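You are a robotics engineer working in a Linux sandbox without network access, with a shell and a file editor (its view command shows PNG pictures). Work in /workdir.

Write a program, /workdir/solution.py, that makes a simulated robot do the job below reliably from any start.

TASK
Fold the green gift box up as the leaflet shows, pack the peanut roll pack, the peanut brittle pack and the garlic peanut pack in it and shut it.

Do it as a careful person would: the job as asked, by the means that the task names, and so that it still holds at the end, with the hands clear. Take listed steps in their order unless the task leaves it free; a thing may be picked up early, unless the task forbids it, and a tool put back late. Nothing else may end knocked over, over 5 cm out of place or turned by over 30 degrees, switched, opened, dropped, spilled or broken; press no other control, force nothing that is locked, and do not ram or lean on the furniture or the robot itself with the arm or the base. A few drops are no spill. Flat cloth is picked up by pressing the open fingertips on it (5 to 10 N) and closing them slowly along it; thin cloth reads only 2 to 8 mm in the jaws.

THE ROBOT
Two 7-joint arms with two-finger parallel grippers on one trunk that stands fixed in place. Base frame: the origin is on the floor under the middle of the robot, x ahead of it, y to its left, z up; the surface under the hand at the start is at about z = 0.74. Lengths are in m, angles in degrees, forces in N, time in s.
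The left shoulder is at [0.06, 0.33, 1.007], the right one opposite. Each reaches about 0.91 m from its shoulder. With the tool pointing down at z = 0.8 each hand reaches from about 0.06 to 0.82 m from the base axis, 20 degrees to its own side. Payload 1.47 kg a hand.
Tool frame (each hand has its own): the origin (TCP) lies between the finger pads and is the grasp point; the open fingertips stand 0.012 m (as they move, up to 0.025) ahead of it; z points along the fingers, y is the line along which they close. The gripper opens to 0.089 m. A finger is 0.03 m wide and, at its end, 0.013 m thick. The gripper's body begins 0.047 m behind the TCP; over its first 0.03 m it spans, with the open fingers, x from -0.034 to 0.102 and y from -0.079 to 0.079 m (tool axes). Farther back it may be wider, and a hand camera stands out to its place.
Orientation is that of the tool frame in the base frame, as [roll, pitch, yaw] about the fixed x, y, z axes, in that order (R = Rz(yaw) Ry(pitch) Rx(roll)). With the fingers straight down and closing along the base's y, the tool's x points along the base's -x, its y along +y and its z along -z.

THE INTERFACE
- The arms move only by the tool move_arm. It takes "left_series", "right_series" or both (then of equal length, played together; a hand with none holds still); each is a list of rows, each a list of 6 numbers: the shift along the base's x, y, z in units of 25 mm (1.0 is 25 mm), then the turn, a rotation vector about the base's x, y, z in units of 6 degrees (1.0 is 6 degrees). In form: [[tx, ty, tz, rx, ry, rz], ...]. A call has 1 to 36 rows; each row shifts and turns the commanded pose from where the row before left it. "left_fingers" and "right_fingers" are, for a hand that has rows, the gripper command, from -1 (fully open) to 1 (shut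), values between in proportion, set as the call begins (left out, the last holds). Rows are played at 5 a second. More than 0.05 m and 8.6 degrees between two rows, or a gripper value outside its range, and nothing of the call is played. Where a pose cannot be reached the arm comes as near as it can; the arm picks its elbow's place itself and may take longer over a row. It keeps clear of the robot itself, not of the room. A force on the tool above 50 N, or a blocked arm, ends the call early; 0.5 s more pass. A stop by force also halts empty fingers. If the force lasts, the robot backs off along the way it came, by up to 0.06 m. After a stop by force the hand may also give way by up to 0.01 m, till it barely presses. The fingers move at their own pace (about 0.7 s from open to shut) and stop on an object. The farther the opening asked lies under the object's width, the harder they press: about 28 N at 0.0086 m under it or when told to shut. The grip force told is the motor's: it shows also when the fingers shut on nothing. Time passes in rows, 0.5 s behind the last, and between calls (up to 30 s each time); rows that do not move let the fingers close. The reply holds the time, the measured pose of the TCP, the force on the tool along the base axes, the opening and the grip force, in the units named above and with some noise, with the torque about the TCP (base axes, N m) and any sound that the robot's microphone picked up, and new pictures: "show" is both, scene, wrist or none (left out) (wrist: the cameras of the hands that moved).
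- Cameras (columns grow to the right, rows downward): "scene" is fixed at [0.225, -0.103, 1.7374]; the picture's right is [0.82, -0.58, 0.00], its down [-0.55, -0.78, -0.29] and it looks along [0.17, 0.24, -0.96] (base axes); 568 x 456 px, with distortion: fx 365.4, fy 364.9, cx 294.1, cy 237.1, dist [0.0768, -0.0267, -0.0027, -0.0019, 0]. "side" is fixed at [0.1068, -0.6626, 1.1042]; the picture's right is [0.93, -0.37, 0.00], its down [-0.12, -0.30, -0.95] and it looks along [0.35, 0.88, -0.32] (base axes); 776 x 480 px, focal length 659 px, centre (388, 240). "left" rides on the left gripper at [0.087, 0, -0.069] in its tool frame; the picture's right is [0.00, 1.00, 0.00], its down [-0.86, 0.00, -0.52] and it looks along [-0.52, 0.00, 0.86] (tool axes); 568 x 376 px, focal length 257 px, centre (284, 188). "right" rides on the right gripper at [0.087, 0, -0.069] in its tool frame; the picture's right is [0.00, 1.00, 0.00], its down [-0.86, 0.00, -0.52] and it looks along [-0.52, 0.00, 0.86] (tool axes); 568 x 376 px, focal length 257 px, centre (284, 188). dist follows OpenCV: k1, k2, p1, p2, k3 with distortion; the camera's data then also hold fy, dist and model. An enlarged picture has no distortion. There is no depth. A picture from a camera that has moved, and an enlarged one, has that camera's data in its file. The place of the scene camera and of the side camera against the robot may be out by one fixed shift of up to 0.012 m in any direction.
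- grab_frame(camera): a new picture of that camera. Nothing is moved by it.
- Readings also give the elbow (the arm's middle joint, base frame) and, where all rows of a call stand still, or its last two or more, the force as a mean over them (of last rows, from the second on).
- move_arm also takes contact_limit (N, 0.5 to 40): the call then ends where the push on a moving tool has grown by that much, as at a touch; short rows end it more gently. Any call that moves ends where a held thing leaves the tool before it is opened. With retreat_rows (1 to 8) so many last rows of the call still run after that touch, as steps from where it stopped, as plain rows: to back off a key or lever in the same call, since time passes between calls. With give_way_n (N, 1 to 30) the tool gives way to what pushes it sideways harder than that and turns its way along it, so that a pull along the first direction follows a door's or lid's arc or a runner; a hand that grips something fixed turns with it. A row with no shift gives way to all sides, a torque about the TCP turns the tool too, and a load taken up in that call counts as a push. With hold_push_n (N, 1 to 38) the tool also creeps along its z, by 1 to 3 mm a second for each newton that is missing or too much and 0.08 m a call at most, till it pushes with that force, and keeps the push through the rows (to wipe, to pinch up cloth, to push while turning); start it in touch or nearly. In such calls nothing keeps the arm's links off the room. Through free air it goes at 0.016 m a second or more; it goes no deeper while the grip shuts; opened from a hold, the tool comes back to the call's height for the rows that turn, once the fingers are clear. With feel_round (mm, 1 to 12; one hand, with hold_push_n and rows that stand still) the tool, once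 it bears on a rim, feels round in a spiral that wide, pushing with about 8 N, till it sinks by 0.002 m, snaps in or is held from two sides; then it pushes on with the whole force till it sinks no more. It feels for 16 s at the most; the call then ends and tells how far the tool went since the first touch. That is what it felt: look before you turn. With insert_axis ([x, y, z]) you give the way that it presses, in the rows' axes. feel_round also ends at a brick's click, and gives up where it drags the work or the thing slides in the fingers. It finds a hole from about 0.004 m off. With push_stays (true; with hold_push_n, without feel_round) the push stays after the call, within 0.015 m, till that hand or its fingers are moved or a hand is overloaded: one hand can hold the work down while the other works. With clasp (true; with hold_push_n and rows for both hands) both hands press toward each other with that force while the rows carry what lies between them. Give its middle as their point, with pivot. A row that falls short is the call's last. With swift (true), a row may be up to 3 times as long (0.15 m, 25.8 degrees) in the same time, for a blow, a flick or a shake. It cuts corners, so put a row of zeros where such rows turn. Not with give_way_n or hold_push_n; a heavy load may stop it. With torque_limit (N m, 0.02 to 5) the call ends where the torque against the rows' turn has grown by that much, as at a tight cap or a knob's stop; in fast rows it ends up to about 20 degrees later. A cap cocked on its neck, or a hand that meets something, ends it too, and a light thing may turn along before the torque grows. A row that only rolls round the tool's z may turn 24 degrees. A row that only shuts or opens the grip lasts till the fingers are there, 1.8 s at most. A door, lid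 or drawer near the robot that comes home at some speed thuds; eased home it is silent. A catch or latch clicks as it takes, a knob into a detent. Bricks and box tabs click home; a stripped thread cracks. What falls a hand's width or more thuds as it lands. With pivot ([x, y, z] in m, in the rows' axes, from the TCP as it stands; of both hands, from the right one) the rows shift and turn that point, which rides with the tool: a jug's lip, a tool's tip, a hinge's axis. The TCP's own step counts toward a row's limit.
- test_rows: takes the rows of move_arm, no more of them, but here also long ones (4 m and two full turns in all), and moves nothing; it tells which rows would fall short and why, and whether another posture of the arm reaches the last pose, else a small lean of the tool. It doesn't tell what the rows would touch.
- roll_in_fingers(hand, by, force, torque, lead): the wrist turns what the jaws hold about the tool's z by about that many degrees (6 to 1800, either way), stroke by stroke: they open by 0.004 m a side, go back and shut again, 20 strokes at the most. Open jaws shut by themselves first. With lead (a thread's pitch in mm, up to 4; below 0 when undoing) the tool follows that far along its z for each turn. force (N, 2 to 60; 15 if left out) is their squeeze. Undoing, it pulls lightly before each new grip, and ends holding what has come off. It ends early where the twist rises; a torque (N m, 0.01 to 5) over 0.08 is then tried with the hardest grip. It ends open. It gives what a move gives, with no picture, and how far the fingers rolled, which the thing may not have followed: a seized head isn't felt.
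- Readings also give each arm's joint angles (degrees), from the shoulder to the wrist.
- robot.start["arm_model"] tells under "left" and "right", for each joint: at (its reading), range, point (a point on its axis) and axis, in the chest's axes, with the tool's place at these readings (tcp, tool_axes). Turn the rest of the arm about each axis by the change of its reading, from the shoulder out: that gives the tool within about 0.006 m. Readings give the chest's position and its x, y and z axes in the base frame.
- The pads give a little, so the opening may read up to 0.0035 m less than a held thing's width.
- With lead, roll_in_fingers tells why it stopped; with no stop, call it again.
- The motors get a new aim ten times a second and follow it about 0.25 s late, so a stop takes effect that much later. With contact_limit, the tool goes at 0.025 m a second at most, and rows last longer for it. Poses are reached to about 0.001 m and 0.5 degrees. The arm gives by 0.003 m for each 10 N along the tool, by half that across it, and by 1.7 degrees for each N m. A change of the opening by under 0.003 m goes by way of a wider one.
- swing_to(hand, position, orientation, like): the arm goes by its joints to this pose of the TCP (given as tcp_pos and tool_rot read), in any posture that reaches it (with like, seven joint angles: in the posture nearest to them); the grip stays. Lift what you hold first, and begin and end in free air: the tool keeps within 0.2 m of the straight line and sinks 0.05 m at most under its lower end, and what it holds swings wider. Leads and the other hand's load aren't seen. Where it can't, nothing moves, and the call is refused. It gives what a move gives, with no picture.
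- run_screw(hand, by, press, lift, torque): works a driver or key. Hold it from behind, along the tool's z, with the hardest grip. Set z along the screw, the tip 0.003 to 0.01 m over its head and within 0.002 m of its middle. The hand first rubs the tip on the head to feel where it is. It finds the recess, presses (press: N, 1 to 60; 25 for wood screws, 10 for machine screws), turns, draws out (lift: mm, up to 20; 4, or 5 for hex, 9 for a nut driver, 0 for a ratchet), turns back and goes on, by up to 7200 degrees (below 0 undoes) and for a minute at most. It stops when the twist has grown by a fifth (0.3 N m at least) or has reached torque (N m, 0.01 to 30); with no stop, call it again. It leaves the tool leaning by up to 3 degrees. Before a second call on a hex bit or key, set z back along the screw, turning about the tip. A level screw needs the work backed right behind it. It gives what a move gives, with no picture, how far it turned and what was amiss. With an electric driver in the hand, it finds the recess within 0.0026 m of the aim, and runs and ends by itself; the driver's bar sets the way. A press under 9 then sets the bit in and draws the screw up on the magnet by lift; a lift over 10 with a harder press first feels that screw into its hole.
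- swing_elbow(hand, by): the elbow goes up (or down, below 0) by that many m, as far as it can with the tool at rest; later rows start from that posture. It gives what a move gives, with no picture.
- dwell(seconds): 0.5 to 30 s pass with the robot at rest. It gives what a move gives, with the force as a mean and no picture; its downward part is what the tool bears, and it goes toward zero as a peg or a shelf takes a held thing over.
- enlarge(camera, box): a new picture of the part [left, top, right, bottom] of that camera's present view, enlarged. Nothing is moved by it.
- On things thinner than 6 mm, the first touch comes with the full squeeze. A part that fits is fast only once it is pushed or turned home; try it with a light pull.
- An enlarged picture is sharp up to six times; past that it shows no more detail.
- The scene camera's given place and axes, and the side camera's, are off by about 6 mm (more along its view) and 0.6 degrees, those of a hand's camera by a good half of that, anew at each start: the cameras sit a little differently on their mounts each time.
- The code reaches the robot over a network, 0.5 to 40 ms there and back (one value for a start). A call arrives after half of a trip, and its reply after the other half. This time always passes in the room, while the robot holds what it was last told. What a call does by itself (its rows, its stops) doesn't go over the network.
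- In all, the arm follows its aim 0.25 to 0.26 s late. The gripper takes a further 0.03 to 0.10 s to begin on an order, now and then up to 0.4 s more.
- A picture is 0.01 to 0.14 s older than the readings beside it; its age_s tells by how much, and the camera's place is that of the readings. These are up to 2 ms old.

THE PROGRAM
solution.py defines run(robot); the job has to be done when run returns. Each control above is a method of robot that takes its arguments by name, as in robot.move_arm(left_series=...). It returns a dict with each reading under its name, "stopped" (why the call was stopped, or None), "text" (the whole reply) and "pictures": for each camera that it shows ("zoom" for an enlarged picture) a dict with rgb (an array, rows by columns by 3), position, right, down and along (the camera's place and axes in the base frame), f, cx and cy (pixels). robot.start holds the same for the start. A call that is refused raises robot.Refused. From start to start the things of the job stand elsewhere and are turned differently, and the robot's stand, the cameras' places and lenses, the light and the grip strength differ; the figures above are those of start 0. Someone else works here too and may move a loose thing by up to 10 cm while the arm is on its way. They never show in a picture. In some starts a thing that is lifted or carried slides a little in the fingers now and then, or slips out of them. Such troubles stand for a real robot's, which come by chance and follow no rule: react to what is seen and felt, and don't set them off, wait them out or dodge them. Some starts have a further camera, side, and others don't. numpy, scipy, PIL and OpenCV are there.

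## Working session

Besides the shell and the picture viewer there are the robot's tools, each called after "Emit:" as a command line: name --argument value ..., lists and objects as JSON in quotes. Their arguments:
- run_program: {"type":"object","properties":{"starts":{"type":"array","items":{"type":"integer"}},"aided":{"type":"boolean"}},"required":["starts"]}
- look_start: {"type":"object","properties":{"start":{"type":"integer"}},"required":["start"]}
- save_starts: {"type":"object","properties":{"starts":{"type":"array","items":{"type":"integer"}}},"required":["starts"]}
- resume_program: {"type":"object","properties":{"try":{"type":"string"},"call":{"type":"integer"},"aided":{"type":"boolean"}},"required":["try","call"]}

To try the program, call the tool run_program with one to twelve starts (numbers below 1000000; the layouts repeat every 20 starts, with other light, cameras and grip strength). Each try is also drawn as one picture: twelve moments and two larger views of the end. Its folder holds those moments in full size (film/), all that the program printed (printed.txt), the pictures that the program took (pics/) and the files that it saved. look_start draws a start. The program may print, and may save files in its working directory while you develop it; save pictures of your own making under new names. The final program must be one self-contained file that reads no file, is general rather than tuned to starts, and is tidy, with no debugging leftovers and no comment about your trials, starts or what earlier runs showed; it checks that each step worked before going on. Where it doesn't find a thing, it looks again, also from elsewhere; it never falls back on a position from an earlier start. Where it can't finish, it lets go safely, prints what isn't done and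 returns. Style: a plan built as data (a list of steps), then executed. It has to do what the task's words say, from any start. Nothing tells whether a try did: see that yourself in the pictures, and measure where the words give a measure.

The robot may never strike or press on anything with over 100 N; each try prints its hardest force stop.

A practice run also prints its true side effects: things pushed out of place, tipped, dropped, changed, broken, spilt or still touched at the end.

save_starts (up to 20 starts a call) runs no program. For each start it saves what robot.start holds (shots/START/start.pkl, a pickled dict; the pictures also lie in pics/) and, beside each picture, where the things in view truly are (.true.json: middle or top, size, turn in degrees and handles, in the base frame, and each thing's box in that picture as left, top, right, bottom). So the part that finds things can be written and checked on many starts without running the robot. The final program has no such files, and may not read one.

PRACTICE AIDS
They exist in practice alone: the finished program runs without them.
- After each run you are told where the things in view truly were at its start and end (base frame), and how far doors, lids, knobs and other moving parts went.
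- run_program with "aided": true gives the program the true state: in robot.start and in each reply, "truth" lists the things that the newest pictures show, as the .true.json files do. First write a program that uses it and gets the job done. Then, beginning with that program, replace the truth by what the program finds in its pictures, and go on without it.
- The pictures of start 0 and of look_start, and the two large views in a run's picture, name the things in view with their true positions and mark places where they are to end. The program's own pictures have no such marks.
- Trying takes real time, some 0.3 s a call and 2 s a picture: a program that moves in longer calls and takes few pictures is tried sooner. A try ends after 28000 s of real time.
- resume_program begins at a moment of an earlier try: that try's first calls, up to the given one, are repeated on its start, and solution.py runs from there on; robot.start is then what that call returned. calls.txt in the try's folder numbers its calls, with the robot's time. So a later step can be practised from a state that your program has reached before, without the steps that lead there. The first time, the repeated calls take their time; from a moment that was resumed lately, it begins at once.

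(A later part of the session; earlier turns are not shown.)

```bash
cd /workdir/dev/n; cat job.py; cat aid.py
```

```text
# ---------------------------------------------------------------- the job

SURVEY = [{'left': Pose((0.42, 0.32, 0.32), 195), 'right': Pose((0.42, -0.04, 0.32), 165)},
          {'left': Pose((0.47, 0.32, HIGH), 0), 'right': Pose((0.47, -0.04, HIGH), 0)}]
PACK_LOOKOUTS = [Pose((x, y, HIGH), az) for x, y, az in (
    (0.42, -0.22, 175), (0.55, -0.27, 180), (0.33, -0.3, 170), (0.42, -0.02, 150), (0.47, -0.2, 0))]

EARS = [3 + i for i, name in enumerate(HINGES) if name.endswith('ear')]


class Job:
    """What is known of the box and the table. A fold notes in `box` the angles that it should leave behind,
    and `look` puts those that the cameras show in their place."""

    def __init__(self, robot):
        self.rig = Rig(robot)
        self.box = dict.fromkeys(HINGES, 0.0)
        self.cameras = {hand: Camera() for hand in HANDS}
        self.seen = self.leaflet = self.free = self.room = None
        self.handled, self.stowed, self.parted = set(), set(), False
        self.failed_carries, self.shunned, self.attempts = [], [], Counter()

    def locked(self, hand):
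        return self.box[hand + ' top'] > 75 and self.box[hand + ' outer'] > 80

    def view(self, hand):
        rig = self.rig
        return View(hand, rig.picture(hand), rig.tool(hand), rig.opening(hand), self.cameras[hand], self.leaflet)

    def views_from(self, poses):
        for _ in range(3):
            try:
                self.rig.gather({hand: self.rig.local(pose) for hand, pose in poses.items()})
                return [self.view(hand) for hand in poses]
            except Halt as halt:
                print(f'Lifting the hands to look: {halt}.')
        raise Halt('the hands do not get to where they can see the table')

    def views_of_box(self):
        """Pictures from two opposite corners, so that every edge is seen from two sides."""
        middle = np.clip(self.rig.frame[:2], (0.42, -0.02), (0.53, 0.25))
        return self.views_from({hand: Pose((*middle + 0.15 * vec(cos(az), sin(az)), 0.31), az, 5 * vec(cos(az), sin(az)))
                                for hand, az in LOOK_FROM.items()})

    def note(self, state):
        self.seen = state
        self.rig.frame = (state[0], state[1], wrap(state[2] + 60) - 60)
        self.box.update(zip(HINGES, state[3:]))

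    def map_table(self, views):
        self.free = free_table(views, self.seen, self.free)
        self.room = room_in(self.free)

    def survey(self):
        """Finds the flat blank, learns from it how the cameras sit, and maps the free part of the table."""
        flat, doubt = np.zeros(3 + len(HINGES)), np.r_[1, 1, 90, np.full(len(HINGES), 0.3)]
        for hand, pose in SURVEY[0].items():
            self.rig.swing(hand, pose)
        for _ in range(3):
            views = [view for poses in SURVEY for view in self.views_from(poses)]
            state, _ = best_fit(views, likely_places(views, flat), flat, doubt)
            self.note(state)
            views += self.views_of_box()
            for _ in range(2):
                state, share = fine_fit(views, state, np.r_[state[:3], flat[3:]], doubt, calibrate=True)
            if share > 0.85:
                self.note(state)
                self.leaflet = Leaflet(views, state)
                self.map_table(views)
                for hand, camera in self.cameras.items():
                    camera.balance([view for view in views if view.hand == hand])
                self.peek('survey', views, share)
                return
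            self.cameras = {hand: Camera() for hand in HANDS}
        raise Halt('the flat box is nowhere to be seen')

    def doubt(self):
        """How far the box's place and each of its angles may be from what is expected."""
        doubt = {name: 1 if name.endswith('top') else 10 for name in HINGES}
        for hand in filter(self.locked, HANDS):
            doubt.update({name: 1 for name in HINGES if name.startswith(hand) and not name.endswith('wing')},
                         front=2, back=4)
        return np.r_[0.01, 0.01, 5, list(doubt.values())]

    def look(self):
        expected, doubt = np.r_[self.rig.frame, list(self.box.values())], self.doubt()
        guesses = [expected, self.seen]
        views = self.views_of_box()
        state, share = best_fit(views, guesses, expected, doubt)
        self.peek('look', views, share, state, expected)
        for poses in SURVEY:
            if share > 0.6:
                break
            views += self.views_from(poses)
            places = [place for guess in guesses for place in likely_places(views, guess)[:2]]
            state, share = best_fit(views, [state] + places, expected, doubt)
            self.peek('again', views, share, state, expected)
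        if share < 0.45:
            raise Halt('the box does not stand on the table in any shape that I know')
        if np.linalg.norm(state[:2] - expected[:2]) > 0.015:
            # Ears hardly show in the pictures, but one that jams pushes the box along.
            state[EARS] = np.minimum(state[EARS], self.seen[EARS])
        self.note(state)
        self.map_table(views)
        if self.handled and self.box['lid'] < 20:
            self.stowed = self.handled & packs_inside(views, self.rig.frame)

    def search_for(self, name):
        for pose in PACK_LOOKOUTS:
            pack = find_pack(self.views_from({'right': pose})[0], name)
            if pack:
                return pack
        raise Halt(f'the {name} pack is nowhere to be seen')

    def carry_for(self, stage, gain):
        return best_carry(self.room, stage, self.rig.frame, self.box, gain, self.failed_carries, self.shunned)


def carry(job, stage, gain):
    edges, way = job.carry_for(stage, gain)
    job.failed_carries.append(edges)
    if edges is None:
        carry_by_wall(job.rig, job.box, way)
    else:
        carry_flat(job.rig, edges, way)
    job.failed_carries.pop()


# needs: steps that are seen to before each attempt; a step that is not `vital` may stay undone
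Step = namedtuple('Step', 'name act done needs tries vital', defaults=((), 4, True))


def placing(stage, purpose, gain=3):
    return Step(f'move the box to a handy place for {purpose}', partial(carry, stage=stage, gain=gain),
                lambda job: job.carry_for(stage, gain) is None, tries=7, vital=False)


def past(**angles):
    """A test whether any of the named hinges is folded past its angle."""
    return lambda job: any(job.box[name.replace('_', ' ')] > angle for name, angle in angles.items())


def wall_steps():
    in_reach = placing(WALLS_STAGE, 'the long walls', 20)
    handle = Step('stand the tuck flap up', raise_tuck, past(tuck=40))
    return [placing(WALLS_STAGE, 'the long walls'),
            Step('raise the front wall', raise_front, past(front=70), [in_reach], 5),
            Step('raise the back wall', swing_back, past(back=35), [in_reach, handle]),
            Step('crease the back wall', press_back,
                 lambda job: job.attempts['crease the back wall'] and job.box['back'] > 66, [in_reach])]


def ear_step(hand):
    return Step(f'fold the {hand} ears in', partial(fold_ears, hand=hand),
                lambda job: min(job.box[f'{hand} front ear'], job.box[f'{hand} back ear']) >= EAR_IN,
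                [placing(SIDES_STAGE, 'the sides', 20)])


def side_step(hand):
    handle = Step(f'stand the {hand} inner wall up', partial(lift_flap, hand=hand),
                  lambda job: sum(job.box[f'{hand} {part}'] for part in ('outer', 'top', 'inner')) > 36)
    return Step(f'raise the {hand} outer wall', partial(raise_side, hand=hand), past(**{f'{hand}_outer': 36}),
                [placing(SIDES_STAGE, 'the sides', 20), handle])


def roll_step(hand):
    return Step(f'roll the {hand} inner wall over till its tabs click', partial(roll_side, hand=hand),
                lambda job: job.locked(hand), [placing(ROLL_STAGE[hand], f'the {hand} tabs')], 3)


def pack_step(name, *needs):
    return Step(f'put the {name} pack in the box', partial(stow_pack, name=name), lambda job: name in job.stowed,
                [placing(LID_STAGE, 'packing', 20), *needs])


def lid_steps():
    in_reach = placing(LID_STAGE, 'the lid', 20)
    wings = [Step(f'fold the {hand} lid wing', partial(fold_wing, hand=hand), past(**{f'{hand}_wing': 82}), [in_reach])
             for hand in ('right', 'left')]
    tuck = Step('fold the tuck flap', fold_tuck,
                lambda job: job.box['tuck'] > 63 - 4 * job.attempts['fold the tuck flap'], [in_reach])
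    return [*wings, tuck, Step('shut the lid', shut_lid, past(lid=70), [*wings, tuck, in_reach], 3),
            Step('press the lid home', press_lid, lambda job: job.box['back'] + job.box['lid'] > 177, (), 2, False)]


PLAN = [
    *wall_steps(),
    placing(SIDES_STAGE, 'the sides'),
    ear_step('left'), ear_step('right'),
    side_step('left'), side_step('right'),
    roll_step('right'), roll_step('left'),
    placing(LID_STAGE, 'packing'),
    pack_step('roll'), pack_step('brittle'),
    pack_step('garlic', Step('make room between the packs', part_packs, lambda job: job.parted, tries=2, vital=False)),
    *lid_steps(),
]


def carry_out(job, step):
    """Tries a step till the cameras show it done."""
    while not step.done(job):
        if job.attempts[step.name] >= step.tries:
            if step.vital:
                raise Halt(f'I could not {step.name}')
            return
        for need in step.needs:
            carry_out(job, need)
        job.attempts[step.name] += 1
        job.peek('begin', step.name)
        try:
            step.act(job)
        except Halt as halt:
            print(f'Trying to {step.name}: {halt}.')
            if str(halt) in (SHORT, IN_THE_WAY):
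                job.shunned.append(job.rig.frame)
            job.peek('halt')
            job.rig.retrace()
        job.look()


def run(robot):
    job, left_to_do = Job(robot), list(PLAN)
    try:
        job.survey()
        while left_to_do:
            carry_out(job, left_to_do[0])
            left_to_do.pop(0)
            job.shunned.clear()
        print('The box is folded, packed and shut.')
    except Halt as halt:
        print(f'Stopped: {halt}. Not done: ' + '; '.join(step.name for step in left_to_do if step.vital) + '.')
        try:
            job.rig.grip(left=0.05, right=0.05)
            job.rig.withdraw(*HANDS, height=HIGH)
        except Halt as halt:
            print(f'The hands could not be lifted clear: {halt}.')


# ---- development only: logging against the truth, which the job never sees
import os, pickle, time
START=int(os.getcwd().split('start')[-1]) if 'start' in os.getcwd() else 0
np.set_printoptions(precision=1,suppress=True,linewidth=200)
def tname(n):
    n=n.replace('green gift box ','')
    return {'front wall':'front','back wall':'back','tuck flap':'tuck'}.get(n,n.replace(' outer wall',' outer').replace(' inner wall',' inner').replace(' wall top',' top').replace('lid wing','wing').replace('lid ','') if n!='lid' else n)
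def short(k): return ''.join(w[0] for w in k.split()).upper() if ' ' in k else k[0].upper()
class Counted:
    def __init__(s,r): s._r=r; s.n=0; s.start=r.start; s.Refused=r.Refused; s.T={}; s.tn=0; s.t0=time.time()
    def __getattr__(s,k):
        f=getattr(s._r,k)
        def call(**kw):
            s.n+=1; r=f(**kw)
            for t in r.get('truth') or []: s.T[tname(t['name'])]=dict(t,n=s.n)
            if k=='swing_elbow': LOG('   e',s.n,kw['hand'],np.round(s.last[kw['hand']+'_joint angles']),np.round(r[kw['hand']+'_joint angles']))
            if 'left_joint angles' in r: s.last=r
            if k in('move_arm','swing_to'):
                s.tn=s.n
                extra=[l for l in r['text'].split('\n') if not l.startswith(('clock','left_','right_','chest','left joints','right joints','truth')) and 'as much as was asked' not in l and 'stops so far' not in l and 'force on the tool changed' not in l and 'mean' not in l]
                if extra: LOG('   !!',s.n,' | '.join(extra)[:200])
            return r
        return call
    def fresh(s): return {k:t for k,t in s.T.items() if t['n']>s.tn}
def LOG(*a): print(*a,file=open('log.txt','a'))
def zoom(job,P,half,cam='scene'):
    R=job.rig.robot; c=job.cams[cam]; d=np.array(P)-c['position']; z=d@c['along']
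    u=c['cx']+c['f']*(d@c['right'])/z; v=c['cy']+c['f']*(d@c['down'])/z; k=c['f']*half/z; H,W=c['rgb'].shape[:2]
    return R.enlarge(camera=cam,box=[int(max(0,u-k*W/H)),int(max(0,v-k)),int(min(W,u+k*W/H)),int(min(H,v+k))])['pictures']['zoom']
def SAY(*a): pass
PEEK=('halt',); SYNC=False; FIRST=None; STATE=None; LAST=None
_view=Job.view
def view(job,hand):
    rig=job.rig; p=rig.picture(hand); v=View(hand,p,rig.tool(hand),rig.opening(hand),job.cameras[hand],job.leaflet); v.raw=(hand,p,rig.tool(hand),rig.opening(hand)); job.lastview=v
    return v
Job.view=view
_find=find_pack
def find_pack(v,name):
    p=_find(v,name); R=JOB.rig.robot; keep(JOB,'pack_'+name,[v]); t=[t for k,t in R.fresh().items() if name in k and k.endswith('pack')]
    LOG('   pack',R.n,name,None if p is None else '%s %.0f m%.2f h%.2f'%(p.foot[:2]*1000,p.yaw,p.match,p.size[2]),t and (t[0]['centre'],t[0]['yaw'],t[0]['tilt'])); return p
def keep(job,tag,views,**more):
    R=job.rig.robot
    pickle.dump(dict(raw=[v.raw for v in views],truth=R.fresh(),older=dict(R.T),errors={h:c.error for h,c in job.cameras.items()},gains={h:c.gains for h,c in job.cameras.items()},seen=job.seen,box=dict(job.box),**more),open('k%03d_%s.pk2'%(R.n,tag),'wb'))
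def state_line(s): return ' '.join('%s%.0f'%(short(h),a) for h,a in zip(HINGES,s[3:]) if abs(a)>4 and not (h[-3:] in('ear','top','ner','ter') and a>84))
def peek(job,tag,*a):
    rig=job.rig; R=rig.robot
    if tag=='begin':
        job.stepname=a[0]; LOG('#',R.n,a[0],'t=%.0f real=%.0f'%(rig.reply['clock'],time.time()-R.t0))
        pickle.dump({k:getattr(job,k) for k in ('box','seen','room','stowed','parted','handled','free')}|dict(leaflet=job.leaflet.__dict__)|dict(cameras={h:c.__dict__ for h,c in job.cameras.items()},frame=rig.frame,room=tuple(job.room)),open('j%03d.pk'%R.n,'wb'))
        if LAST and LAST in a[0]: raise SystemExit
    elif tag=='survey':
        keep(job,tag,a[0],room=tuple(job.room)); t=R.T.get('green gift box'); s=job.seen
        LOG('survey q%.2f'%a[1],np.round(s[:3]*(1000,1000,1)),t and ((s[:2]-t['centre'][:2])*1000,round(wrap(s[2]-t['yaw']),1)))
    elif tag in('look','again'):
        views,share,s,exp=a; T=R.fresh(); name=''.join(w[:5] for w in job.stepname.replace('the ','').split()[:3]); keep(job,name+('' if tag=='look' else '_again'),views,expected=exp,doubt=job.doubt(),state=s,free=job.free)
        t=T.get('green gift box'); d=about_z(-exp[2])[:2,:2]@(s[:2]-exp[:2])*1000; err=''
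        if t: err=' E%s %.0f%s'%(about_z(-s[2])[:2,:2]@(s[:2]-t['centre'][:2])*1000,wrap(2*(s[2]-t['yaw']))/2,' TILT %d'%t['tilt'] if t['tilt'] else '')
        bad=' '.join('%s=%.0f'%(short(h),T[h]['now']) for h,x in zip(HINGES,s[3:]) if h in T and abs(T[h]['now']-x)>(6 if h[-3:] in('ear','top','ner') else 3))
        packs=[(k.split()[-2][0],np.round(about_z(-s[2])@(vec(*t['centre'])-vec(s[0],s[1],TABLE))*1000).astype(int).tolist(),round(wrap(t['yaw']-s[2])%180),t['tilt']) for k,t in T.items() if k.endswith('pack') and np.hypot(t['centre'][0]-s[0],t['centre'][1]-s[1])<.1]
        LOG(' >',R.n,tag,'q%.2f'%share,np.round(s[:3]*(1000,1000,1)),'moved',d,'%.0f'%wrap(s[2]-exp[2]),state_line(s),'|',err,bad,packs or '')
    else:
        LOG('   .',R.n,tag,*(np.round(rig.force(h)).astype(int) for h in HANDS),*(np.round(rig.measured(h)*1000).astype(int) for h in HANDS),*('%.1f'%(1000*rig.opening(h)) for h in HANDS),*([np.round(rig.reply[h+'_joint angles']) for h in HANDS] if tag=='halt' else []))
        if tag in('lifted','above') and 'packs' in PEEK:
            keep(job,tag,[job.view('right')]); tool=rig.tool('right')
            LOG('     held',[(k.split()[-2],tool[1].T@(vec(*t['centre'])-tool[0])*1000,t['tilt']) for k,t in R.fresh().items() if k.endswith('pack') and np.linalg.norm(vec(*t['centre'])-tool[0])<.05])
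        elif tag.startswith(PEEK):
            f=rig.frame
            for cam in job.cams: cv2.imwrite('%s%03d_%s.jpg'%('p' if cam=='scene' else 's',R.n,tag.replace(' ','_')),zoom(job,(f[0]+.02,f[1],TABLE+.07),.17,cam)['rgb'][...,::-1])
            LOG('   =',R.n,' '.join('%s=%.0f'%(short(k),t['now']) for k,t in R.fresh().items() if abs(t.get('now',0))>2.5 and not (k[-3:] in('ear','ner','ter') and 88<t['now']<91)),*[(about_z(-f[2])[:2,:2]@(vec(*t['centre'][:2])-f[:2])*1000,round(wrap(2*(t['yaw']-f[2]))/2)) for k,t in R.fresh().items() if k=='green gift box'])
Job.peek=peek
_init=Job.__init__; _survey=Job.survey; _run=run; _gather=Rig.gather
def init(job,robot):
    global JOB; JOB=job; _init(job,robot); job.stepname='resume'
    job.cams={c:p for c,p in (robot.start.get('pictures') or {}).items() if c in('scene','side')}
def survey(job):
    if STATE is None: return _survey(job)
    job.cams={'scene':job.rig.robot.grab_frame(camera='scene')['pictures']['scene']}
    try: job.cams['side']=job.rig.robot.grab_frame(camera='side')['pictures']['side']
    except Exception: pass
    d=pickle.load(open(STATE,'rb')); job.rig.frame=d.pop('frame'); [job.cameras[h].__dict__.update(c) for h,c in d.pop('cameras').items()]; job.__dict__.update(d); job.room=Room(*job.room); L=Leaflet.__new__(Leaflet); L.__dict__.update(job.leaflet); job.leaflet=L
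def gather(rig,poses):
    _gather(rig,poses)
    for hand,P in poses.items() if SYNC else ():
        point,az,lean,tip=rig._in_base(hand,P); axes=attitude(az,lean)
        rig.call('swing_to',hand=hand,position=(point-axes@tip).tolist(),like=rig.reply[hand+'_joint angles'],orientation=Rotation.from_matrix(axes).as_euler('xyz',degrees=True).tolist()); rig.take_measured(hand)
Job.__init__=init; Job.survey=survey; Rig.gather=gather
def run(robot):
    if FIRST: PLAN[:]=PLAN[[FIRST in s.name for s in PLAN].index(True):]
    try: _run(Counted(robot))
    except SystemExit: pass
    R=JOB.rig.robot; print('END',R.n,'t=%.0f real=%.0f'%(JOB.rig.reply['clock'],time.time()-R.t0))
```

```bash
cd /workdir/dev/n; cat shape.py; sed -n 1,330p folds.py
```

```text
# ---------------------------------------------------------------- the box's shape

CARD = 0.0015
PACK_SIZE = (0.084, 0.04, 0.02)


def symmetric(right_half):
    return right_half + [(-x, y) for x, y in right_half[::-1]]


def side_panels(hand):
    s = SIGN[hand]
    ear = [(91, 55.5), (137, 55.5), (140.1, 59.5), (140.1, 92.8), (115, 106.7), (91, 109)]
    panels = {
        'front ear': ('front', 91, [(x, -y) for x, y in ear]),
        'back ear': ('back', 91, ear),
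        'outer': ('floor', 93.3, [(93.3, -53.5), (150.3, -53.5), (150.3, 53.5), (93.3, 53.5)]),
        'top': (f'{hand} outer', 150.3, [(150.3, -52), (155.1, -52), (155.1, 52), (150.3, 52)]),
        'inner': (f'{hand} top', 155.1, [(155.1, -50.8), (210.8, -48), (210.8, 48), (155.1, 50.8)]),
        'wing': ('lid', 85, [(85, 112), (97, 116), (108, 123.5), (120, 136), (134, 156), (134, 192.7), (85, 210.4)])}
    return {f'{hand} {name}': (parent, (s * crease, 0), [(s * x, y) for x, y in outline])
            for name, (parent, crease, outline) in panels.items()}


# name: (the panel that it hangs on, the crease's nearest point to the origin, outline), in mm on the flat blank
PANELS = {
    'floor': (None, None, symmetric([(93.3, -53.5), (93.3, 53.5)])),
    'front': ('floor', (0, -53.5), symmetric([(0, -98.5), (7, -101.5), (12, -110), (91, -110), (91, -53.5)])),
    'back': ('floor', (0, 53.5), symmetric([(91, 53.5), (91, 110.4)])),
    'lid': ('back', (0, 110.4), symmetric([(85, 110.4), (85, 215)])),
    'tuck': ('lid', (0, 215), symmetric([(80.6, 215), (80.6, 246), (75, 260), (61, 266.5)])),
    **side_panels('left'), **side_panels('right')}
HINGES = list(PANELS)[1:]
OUTLINES = [np.array([(x / 1000, y / 1000, CARD / 2) for x, y in outline]) for _, _, outline in PANELS.values()]


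def turning(axis, point, angles):
    """The 4 x 4 matrices of turns about an axis through a point."""
    twist = np.zeros((4, 4))
    twist[:3] = np.c_[np.cross(np.eye(3), axis), np.cross(point, axis)]
    angles = np.asarray(angles)[..., None, None]
    return np.eye(4) + sin(angles) * twist + (1 - cos(angles)) * (twist @ twist)


def panel_poses(states):
    """Where each panel is in the base frame, for states given as x, y, yaw and the angles of the hinges."""
    poses = {'floor': turning((0, 0, 1), (0, 0, 0), states[..., 2])}
    poses['floor'][..., :2, 3], poses['floor'][..., 2, 3] = states[..., :2], TABLE
    for i, name in enumerate(HINGES):
        parent, (x, y), _ = PANELS[name]
        poses[name] = poses[parent] @ turning(np.sign([y, -x, 0]), (x / 1000, y / 1000, CARD / 2), states[..., 3 + i])
    return np.stack(list(poses.values()), axis=-3)


class Marks:
    """Points on the card, each with the number of its panel."""

    def __init__(self, by_panel):
        self.panel = np.concatenate([np.full(len(points), i) for i, points in enumerate(by_panel)])
        self.points = np.concatenate(by_panel)
        self.breaks = np.cumsum([len(points) for points in by_panel])[:-1]

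    def at(self, states, which=slice(None)):
        poses = panel_poses(states)[..., self.panel[which], :3, :]
        return np.einsum('...nij,nj->...ni', poses[..., :3], self.points[which]) + poses[..., 3]


def along_outline(outline, phase):
    points = []
    for start, end in zip(outline, np.roll(outline, -1, axis=0)):
        count = int(np.linalg.norm(end - start) / 0.005)
        points += [start + (k + phase) / count * (end - start) for k in range(count)]
    return np.array(points)


CORNERS = Marks(OUTLINES)
INSIDE = Marks([0.2 * outline.mean(axis=0) + 0.8 * outline for outline in OUTLINES])
RIM, RIM_AHEAD = (Marks([along_outline(outline, phase) for outline in OUTLINES]) for phase in (0.5, 0.6))


# ---------------------------------------------------------------- holding

INNER_CORNER = (0.015, 0.013, 0.02)
EAR_IN = 60
LOOK_FROM = {'left': 60, 'right': -150}


def aside(rig, hand):
    """Where a hand waits while the other one works over the box."""
    return rig.local(Pose(vec(rig.frame[0] - 0.03, rig.frame[1] - 0.29 * SIGN[hand], HIGH), LOOK_FROM[hand]))


def press_down(rig, hand, pose, opening, beside=None, beside_opening=0):
    """Sets the open fingertips on the card and presses it to the table."""
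    rig.hover({hand: pose, **(beside or {})}, {hand: opening, **dict.fromkeys(beside or {}, beside_opening)})
    rig.ease_wrist(hand)
    rig.move({hand: shifted(pose, 0, 0, -0.0045)}, step=0.004, rest=2)
    if not 4 < rig.force(hand)[2] < 30:
        raise Halt('the holding hand does not bear on the card')


def on_floor(hand, x=0.042, lean=20):
    return sided(hand, (x, 0.002, 0), 180, (lean, 0), (-0.015, 0, reach_of_tips(0.05)))


def hold_flap(rig, beside):
    press_down(rig, 'right', Pose((0.203, 0, 0), 0, (15, 0), (0.015, 0, reach_of_tips(0.07))), 0.07, beside)


def let_up(rig, hand):
    rig.move({hand: shifted(rig.present(hand), 0, 0, 0.012)}, step=0.004, trim=True)
    rig.withdraw(hand)


class Edge(namedtuple('Edge', 'hand crease out length room camera', defaults=(0.012, 180))):
    """An edge of the flat card: `length` from its crease in the direction `out`; a finger lands `room` outside it."""

    def pose(self, r, z, lean=-2):
        out = vec(cos(self.out), sin(self.out))
        return Pose((*(self.crease + r * out), z), self.out + self.camera, lean * out,
                    (-0.015 * cos(self.camera), 0, TIP[2]))

    def inside(self, depth, z=-0.001):
        return self.pose(self.length - depth, z)


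FRONT_EDGE = Edge('right', (0.028, -0.0535), -90, 0.0565)
FRONT_FOOT = Edge('right', (0.028, -0.0535), -90, 0.0008, 0.028)
TUCK_EDGE = Edge('left', (0.028, 0.215), 90, 0.0515)
SIDE_FOOT = Edge('left', (-0.0933, 0), 180, 0.0008, 0.095, 0)
FLAP_EDGE = {hand: Edge(hand, (s * 0.155, 0), 90 - s * 90, 0.056) for hand, s in SIGN.items()}
CLASPS = [(TUCK_EDGE, FRONT_EDGE), tuple(FLAP_EDGE.values())] + [
    tuple(Edge(hand, (s * 0.091, y), 90 - s * 90, 0.0495) for hand, s in SIGN.items()) for y in (0.076, -0.076)]


def clasp(rig, edges, force):
    """Sets a fingertip on the table at each of two opposite edges and squeezes the card between them.

    Returns how deep the fingers are sent and the height at which each of them bears on the table.
    """
    rig.hover({e.hand: e.inside(-e.room, 0) for e in edges}, {e.hand: 0 for e in edges}, over=0.03)
    for e in edges:
        rig.ease_wrist(e.hand)
    if rig.move({e.hand: e.inside(-e.room, 0.004) for e in edges}, step=0.005, trim=True, contact_limit=6):
        raise Halt(IN_THE_WAY)
    floor = {e.hand: -0.001 for e in edges}
    for _ in range(6):
        rig.move({e.hand: e.inside(-e.room, floor[e.hand]) for e in edges}, step=0.003, rest=3)
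        loose = [hand for hand in floor if rig.force(hand)[2] < 1.0]
        if not loose:
            break
        floor.update({hand: floor[hand] - 0.001 for hand in loose})
    if loose or max(rig.force(hand)[2] for hand in floor) > 14:
        raise Halt(IN_THE_WAY)
    if any(e.room > 0.02 for e in edges):
        rig.move({e.hand: [e.pose(e.length + 0.003 + k * (e.room - 0.003), floor[e.hand] + 0.002, lean)
                           if e.room > 0.02 else e.inside(0, floor[e.hand]) for k, lean in ((0.9, 6), (0.4, 6), (0, 0))]
                  for e in edges}, step=0.005)
    depth = 0.0003 * force
    for enough in (0.9, 0.9, 0.9, 0.8, 0.65):
        rig.move({e.hand: e.inside(depth, floor[e.hand]) for e in edges}, step=0.003, rest=3)
        felt = np.mean([rig.force(e.hand)[:2] @ vec(cos(e.out), sin(e.out)) for e in edges])
        if felt > enough * force:
            return depth, floor
        depth += min(0.003, (force - felt) * 0.00045)
    raise Halt('the card is not between the fingers')


def carry_flat(rig, edges, way):
    depth, floor = clasp(rig, edges, 9)
    rig.move({e.hand: sliding(rig.frame, way, e.inside(depth, floor[e.hand])) for e in edges}, step=0.012, spin=4)
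    rig.frame = way[-1]
    rig.move({e.hand: [e.inside(-0.002, floor[e.hand]), e.inside(-0.008, 0.003)] for e in edges}, step=0.004)


def front_pinch(box):
    angle, height = box['front'], 0.036 if box['left top'] > 60 else 0.026
    return Pose((0.03, -0.0535 - height * cos(angle), 0.001 + height * sin(angle)), 180 + np.radians(90 - angle) * 10,
                (20, angle - 90))


def carry_by_wall(rig, box, way):
    pose = front_pinch(box)
    above = backed(pose, 0.05)
    rig.hover({'right': above, 'left': aside(rig, 'left')}, {'right': 0.04}, over=0)
    rig.move({'right': pose}, step=0.01)
    rig.grip(right=0)
    rig.move({'right': sliding(rig.frame, way, pose)}, step=0.012, spin=4)
    rig.frame = way[-1]
    rig.grip(right=0.03)
    rig.move({'right': above}, step=0.012)


def sliding(frame, way, pose):
    """The poses, all given in `frame`, that a hand goes through as the box slides with it along the way."""
    path = []
    for x, y, yaw in way:
        shift, axes = about_z(-frame[2]) @ vec(x - frame[0], y - frame[1], 0), about_z(yaw - frame[2])
        path.append(Pose(shift + axes @ np.asarray(pose.point, float), pose.az + yaw - frame[2],
                         axes[:2, :2] @ np.asarray(pose.lean, float), pose.tip))
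    return path


# ---------------------------------------------------------------- folding

def lift_edge(rig, edge, stop):
    """Bends a flat panel up: friction takes its edge along while the card is squeezed against the other hand."""
    depth, floor = clasp(rig, (edge, stop), 14)

    def arc(angles, radius):
        return [edge.pose(radius * cos(a), radius * sin(a) + floor[edge.hand]) for a in angles]

    SAY(rig, 'clasp', edge.hand, depth, floor)
    rig.move({edge.hand: arc((5, 10, 20, 30), edge.length - depth)}, step=0.006)
    SAY(rig, 'arc30', edge.hand)
    rig.move({edge.hand: arc((40, 50, 60), edge.length - min(depth, 0.0045)),
              stop.hand: stop.inside(depth / 2, floor[stop.hand])}, step=0.004)
    SAY(rig, 'arc60', edge.hand)
    rig.move({edge.hand: arc([58], edge.length + 0.004) + arc([48], edge.length + 0.018),
              stop.hand: stop.inside(0, floor[stop.hand])}, step=0.005)


def push_over(rig, edge, top):
    """Pushes a panel that already stands off the table on to the angle `top`, so that it stays up."""
    length, low = edge.length, edge.length - 0.014
    rig.move({edge.hand: [edge.pose(length + 0.018, 0.045, 0), edge.pose(length + 0.018, 0.011, 6)]}, step=0.015)
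    path = [edge.pose(length * cos(a), min(length * sin(a) - 0.013, low), 6) for a in (30, 45, 60, 75)]
    path += [edge.pose(low * cos(a) + 0.001 * sin(a), low * sin(a) - 0.001 * cos(a), 0)
             for a in (90, 105, 120, 135, 147, 158) if a <= top]
    rig.move({edge.hand: path}, step=0.006)
    rig.move({edge.hand: path[-2:3:-1] + [edge.pose(0.036, 0.042, 0)]}, step=0.01)


def fold_up(rig, edge, stop, angle, top):
    if angle < 15:
        lift_edge(rig, edge, stop)
    else:
        rig.hover({edge.hand: edge.pose(edge.length + 0.018, 0.045, 0), stop.hand: stop.inside(-stop.room, 0)},
                  dict.fromkeys(HANDS, 0), over=0.002)
        rig.move({stop.hand: stop.inside(0)}, step=0.004)
    if top:
        push_over(rig, edge, top)
    rig.move({edge.hand: shifted(rig.present(edge.hand), 0.01 * cos(edge.out), 0.01 * sin(edge.out), 0.01),
              stop.hand: stop.inside(-stop.room, 0.003)}, step=0.008)


def raise_front(job):
    fold_up(job.rig, FRONT_EDGE, TUCK_EDGE, job.box['front'], 158)
    job.box['front'] = 76


def raise_tuck(job):
    """Stands the tuck flap up as a handle for the lid and the back wall."""
    fold_up(job.rig, TUCK_EDGE, FRONT_FOOT, job.box['tuck'], 120)
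    job.box['tuck'] = 58


def swing_back(job):
    rig, start = job.rig, job.box['back']

    def handle(angle):
        return Pose((-0.045, 0.0535 + 0.162 * cos(angle), 0.001 + 0.162 * sin(angle)), 0,
                    (0, -max(0, angle - 117)), (0, 0, 0.0364))

    rig.hover({'left': handle(start), 'right': aside(rig, 'right')}, {'left': FULL_OPENING}, over=0.04)
    rig.move({'left': handle(start)}, step=0.015)
    rig.grip(left=0)
    hold_flap(rig, None)
    job.peek('swing')
    rig.move({'left': [handle(a) for a in (10, 20, 30, 45, 60, 75, 90, 105, 117, 130) if a > start]}, step=0.012)
    job.peek('swing')
    rig.move({'left': [handle(a) for a in (117, 105, 90, 75)]}, step=0.015)
    rig.grip(left=0.07)
    rig.withdraw('left', height=0.25)
    let_up(rig, 'right')
    job.box.update(back=60, tuck=7)


def press_back(job):
    """Takes the back wall far past upright from behind, so that it stays up."""
    rig, start = job.rig, job.box['back'] - 8

    def behind(radius, angle):
        return touching((-0.04, 0.0535 + radius * cos(angle), 0.001 + radius * sin(angle)),
                        (0, sin(angle), -cos(angle)), 90, (-12, 0))

    first = shifted(behind(0.19, start), 0, 0.025, 0)
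    hold_flap(rig, {'left': at_height(first, 0.25)})
    high = [behind(0.19, a) for a in (45, 65, 80, 95, 110, 122) if a > start] + [behind(0.14, 125), behind(0.09, 128)]
    rig.move({'left': [first] + high + [behind(0.047, 130)]}, step=0.015)
    rig.move({'left': [behind(0.047, a) for a in (140, 150, 158)]}, step=0.005)
    rig.move({'left': [behind(0.047, 145), behind(0.047, 130)] + high[:-7:-1] + [behind(0.19, 66),
                      at_height(behind(0.19, 64), 0.25)]}, step=0.02)
    let_up(rig, 'right')
    job.box['back'] = 76


def ear_pose(hand, end, wall, angle):
    """The finger against the ear of the back (end = 1) or front (end = -1) wall."""
    s = SIGN[hand]
    along, inward = vec(0, end * cos(wall), sin(wall)), vec(0, -end * sin(wall), cos(wall))
    point = vec(s * 0.091, end * 0.0535, 0) + 0.008 * along + 0.037 * (cos(angle) * vec(s, 0, 0) + sin(angle) * inward)
    az, lean = (-90, (30, -4)) if hand == 'right' else (90, (-30, -12))
    if end > 0:
        az, lean = -90 - 25 * s, (s * 45, np.interp(angle, [30, 100, 130], [15, 0, -10]))
    point[2] = 0.002 + 0.002 * sin(angle) - np.min(TIP_CORNERS @ attitude(az, lean)[2])
    return touching(point, sin(angle) * vec(s, 0, 0) - cos(angle) * inward, az, lean)


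def fold_ears(job, hand):
    rig, s = job.rig, SIGN[hand]
    press_down(rig, OTHER[hand], on_floor(OTHER[hand]), 0.05, {hand: sided(hand, (0.2, 0.03, 0.13), -115, (30, 0))})
    for end, wall in ((1, 'back'), (-1, 'front')):
        name = f'{hand} {wall} ear'
        if job.box[name] >= EAR_IN:
            continue
        pose = partial(ear_pose, hand, end, job.box[wall] + 4)
        outside = shifted(pose(0), s * 0.006, end * 0.022, 0.002)
        turned = [Pose((-0.19, -0.06, 0.11), az, (-20, -5)) for az in (-65, 90) if outside.az == 90]
        rig.move({hand: turned + [backed(outside, 0.085), backed(outside, 0.03)]}, trim=True)
        rig.move({hand: [outside] + [pose(a) for a in (0, 15, 30, 45, 60, 80, 100, 115, 130, 140, 150)]}, step=0.01)
        rig.move({hand: [pose(a) for a in (135, 120, 100, 80, 60)] + [backed(pose(60), 0.09)]}, step=0.015)
        job.box[name] = 75
        job.peek('ear')
    let_up(rig, OTHER[hand])


def lift_flap(job, hand):
    """Stands the inner wall of a side up as a handle for the outer wall."""
    stop = SIDE_FOOT if hand == 'right' and job.box['left outer'] > 20 else FLAP_EDGE[OTHER[hand]]
    fold_up(job.rig, FLAP_EDGE[hand], stop, job.box[hand + ' inner'], 105)
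    job.box[hand + ' inner'] = 50


def on_inner_wall(hand, angle, out=0.0):
    """The jaws on the upright inner wall, while the outer wall stands at that angle."""
    return sided(hand, (0.0933 + 0.0618 * cos(angle) + out, -0.018, 0.029 + 0.0618 * sin(angle)), 90)


def raise_side(job, hand):
    """Takes the inner wall in the jaws and draws the outer wall upright by it."""
    rig, box, holder = job.rig, job.box, OTHER[hand]
    start = box[hand + ' outer']
    around = on_inner_wall(hand, start, 0.028 * cos(start + box[hand + ' top'] + box[hand + ' inner']))
    floor = on_floor(holder, 0.03, 12) if box[holder + ' outer'] > 20 else on_floor(holder)
    press_down(rig, holder, floor, 0.05, {hand: shifted(around, 0, 0, 0.035)}, 0.07)
    rig.move({hand: around}, step=0.012)
    rig.move({hand: on_inner_wall(hand, start)}, step=0.006, grip={hand: 0.02})
    rig.grip(**{hand: 0})
    job.peek('handle')
    rig.move({hand: [on_inner_wall(hand, a) for a in range(15, 91, 15) if a > start]}, step=0.008)
    job.peek('stood')
    rig.move({hand: [on_inner_wall(hand, a) for a in (75, 60, 48)]}, step=0.012)
    rig.grip(**{hand: 0.05})
    rig.move({hand: shifted(on_inner_wall(hand, 48), 0, 0, 0.045)}, step=0.015)
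    let_up(rig, holder)
    box.update({hand + ' outer': 46, hand + ' inner': 35})


def side_pose(hand, angle, radius, lean):
    return sided(hand, (0.0933 + radius * cos(angle), -0.015, 0.001 + radius * sin(angle)), -90, (lean, -8), INNER_CORNER)


def standing_up(hand):
    """Under the outer wall and up with it; the hand leans far enough for the inner wall to pass its body."""
    return [side_pose(hand, angle, radius, 42) for angle, radius in
            ((15, 0.095), (30, 0.05), (45, 0.046), (60, 0.046), (75, 0.047), (89, 0.048))]


def on_ears(opening, x, z):
    return Pose((x, 0, z), 180, (0, 0), between_tips(opening))


def press_tabs(job, hand):
    """Presses on the wall's top with the palm, while the fingers keep the inner wall over the slots."""
    rig, heard = job.rig, job.rig.clicks

    def astride(z, y=0.028):
        return sided(hand, (0.0912, y, z), -90, (0, -40))

    for attempt, y in enumerate((0.028, 0.028, 0.018)):
        height = 0.011
        if attempt:
            rig.move({hand: astride(0.022, y)}, step=0.002, grip={hand: 0.008})
            rig.grip(**{hand: 0})
            job.peek('roll squeezed')
            rig.grip(**{hand: 0.0044})
        rig.move({hand: astride(height, y)}, step=0.002)
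        rig.grip(**{hand: 0.0044})
        while rig.clicks < heard + 2 and height > -0.012:
            spare = 44 - np.linalg.norm(rig.force(hand))
            job.peek('press')
            if spare < 2:
                break
            height -= min(0.008, spare * 0.0003)
            rig.move({hand: astride(height, y)}, step=0.002, rest=2)
        job.peek('pressed' if rig.clicks >= heard + 2 else 'roll stuck')
        rig.move({hand: astride(0.024, y)}, step=0.004, trim=True)
        if rig.clicks >= heard + 2:
            break
    return rig.clicks > heard


def roll_side(job, hand):
    """Stands the outer wall up, rolls the inner wall over the ears and presses its tabs home with the palm."""
    rig, s = job.rig, SIGN[hand]
    ready = standing_up(hand)[0]
    if hand == 'right':
        rig.hover({'left': on_ears(FULL_OPENING, -0.098, 0.058), hand: ready}, {'left': FULL_OPENING, hand: 0})
        rig.move({'left': on_ears(FULL_OPENING, -0.098, 0.0545)}, step=0.003, rest=2)
```

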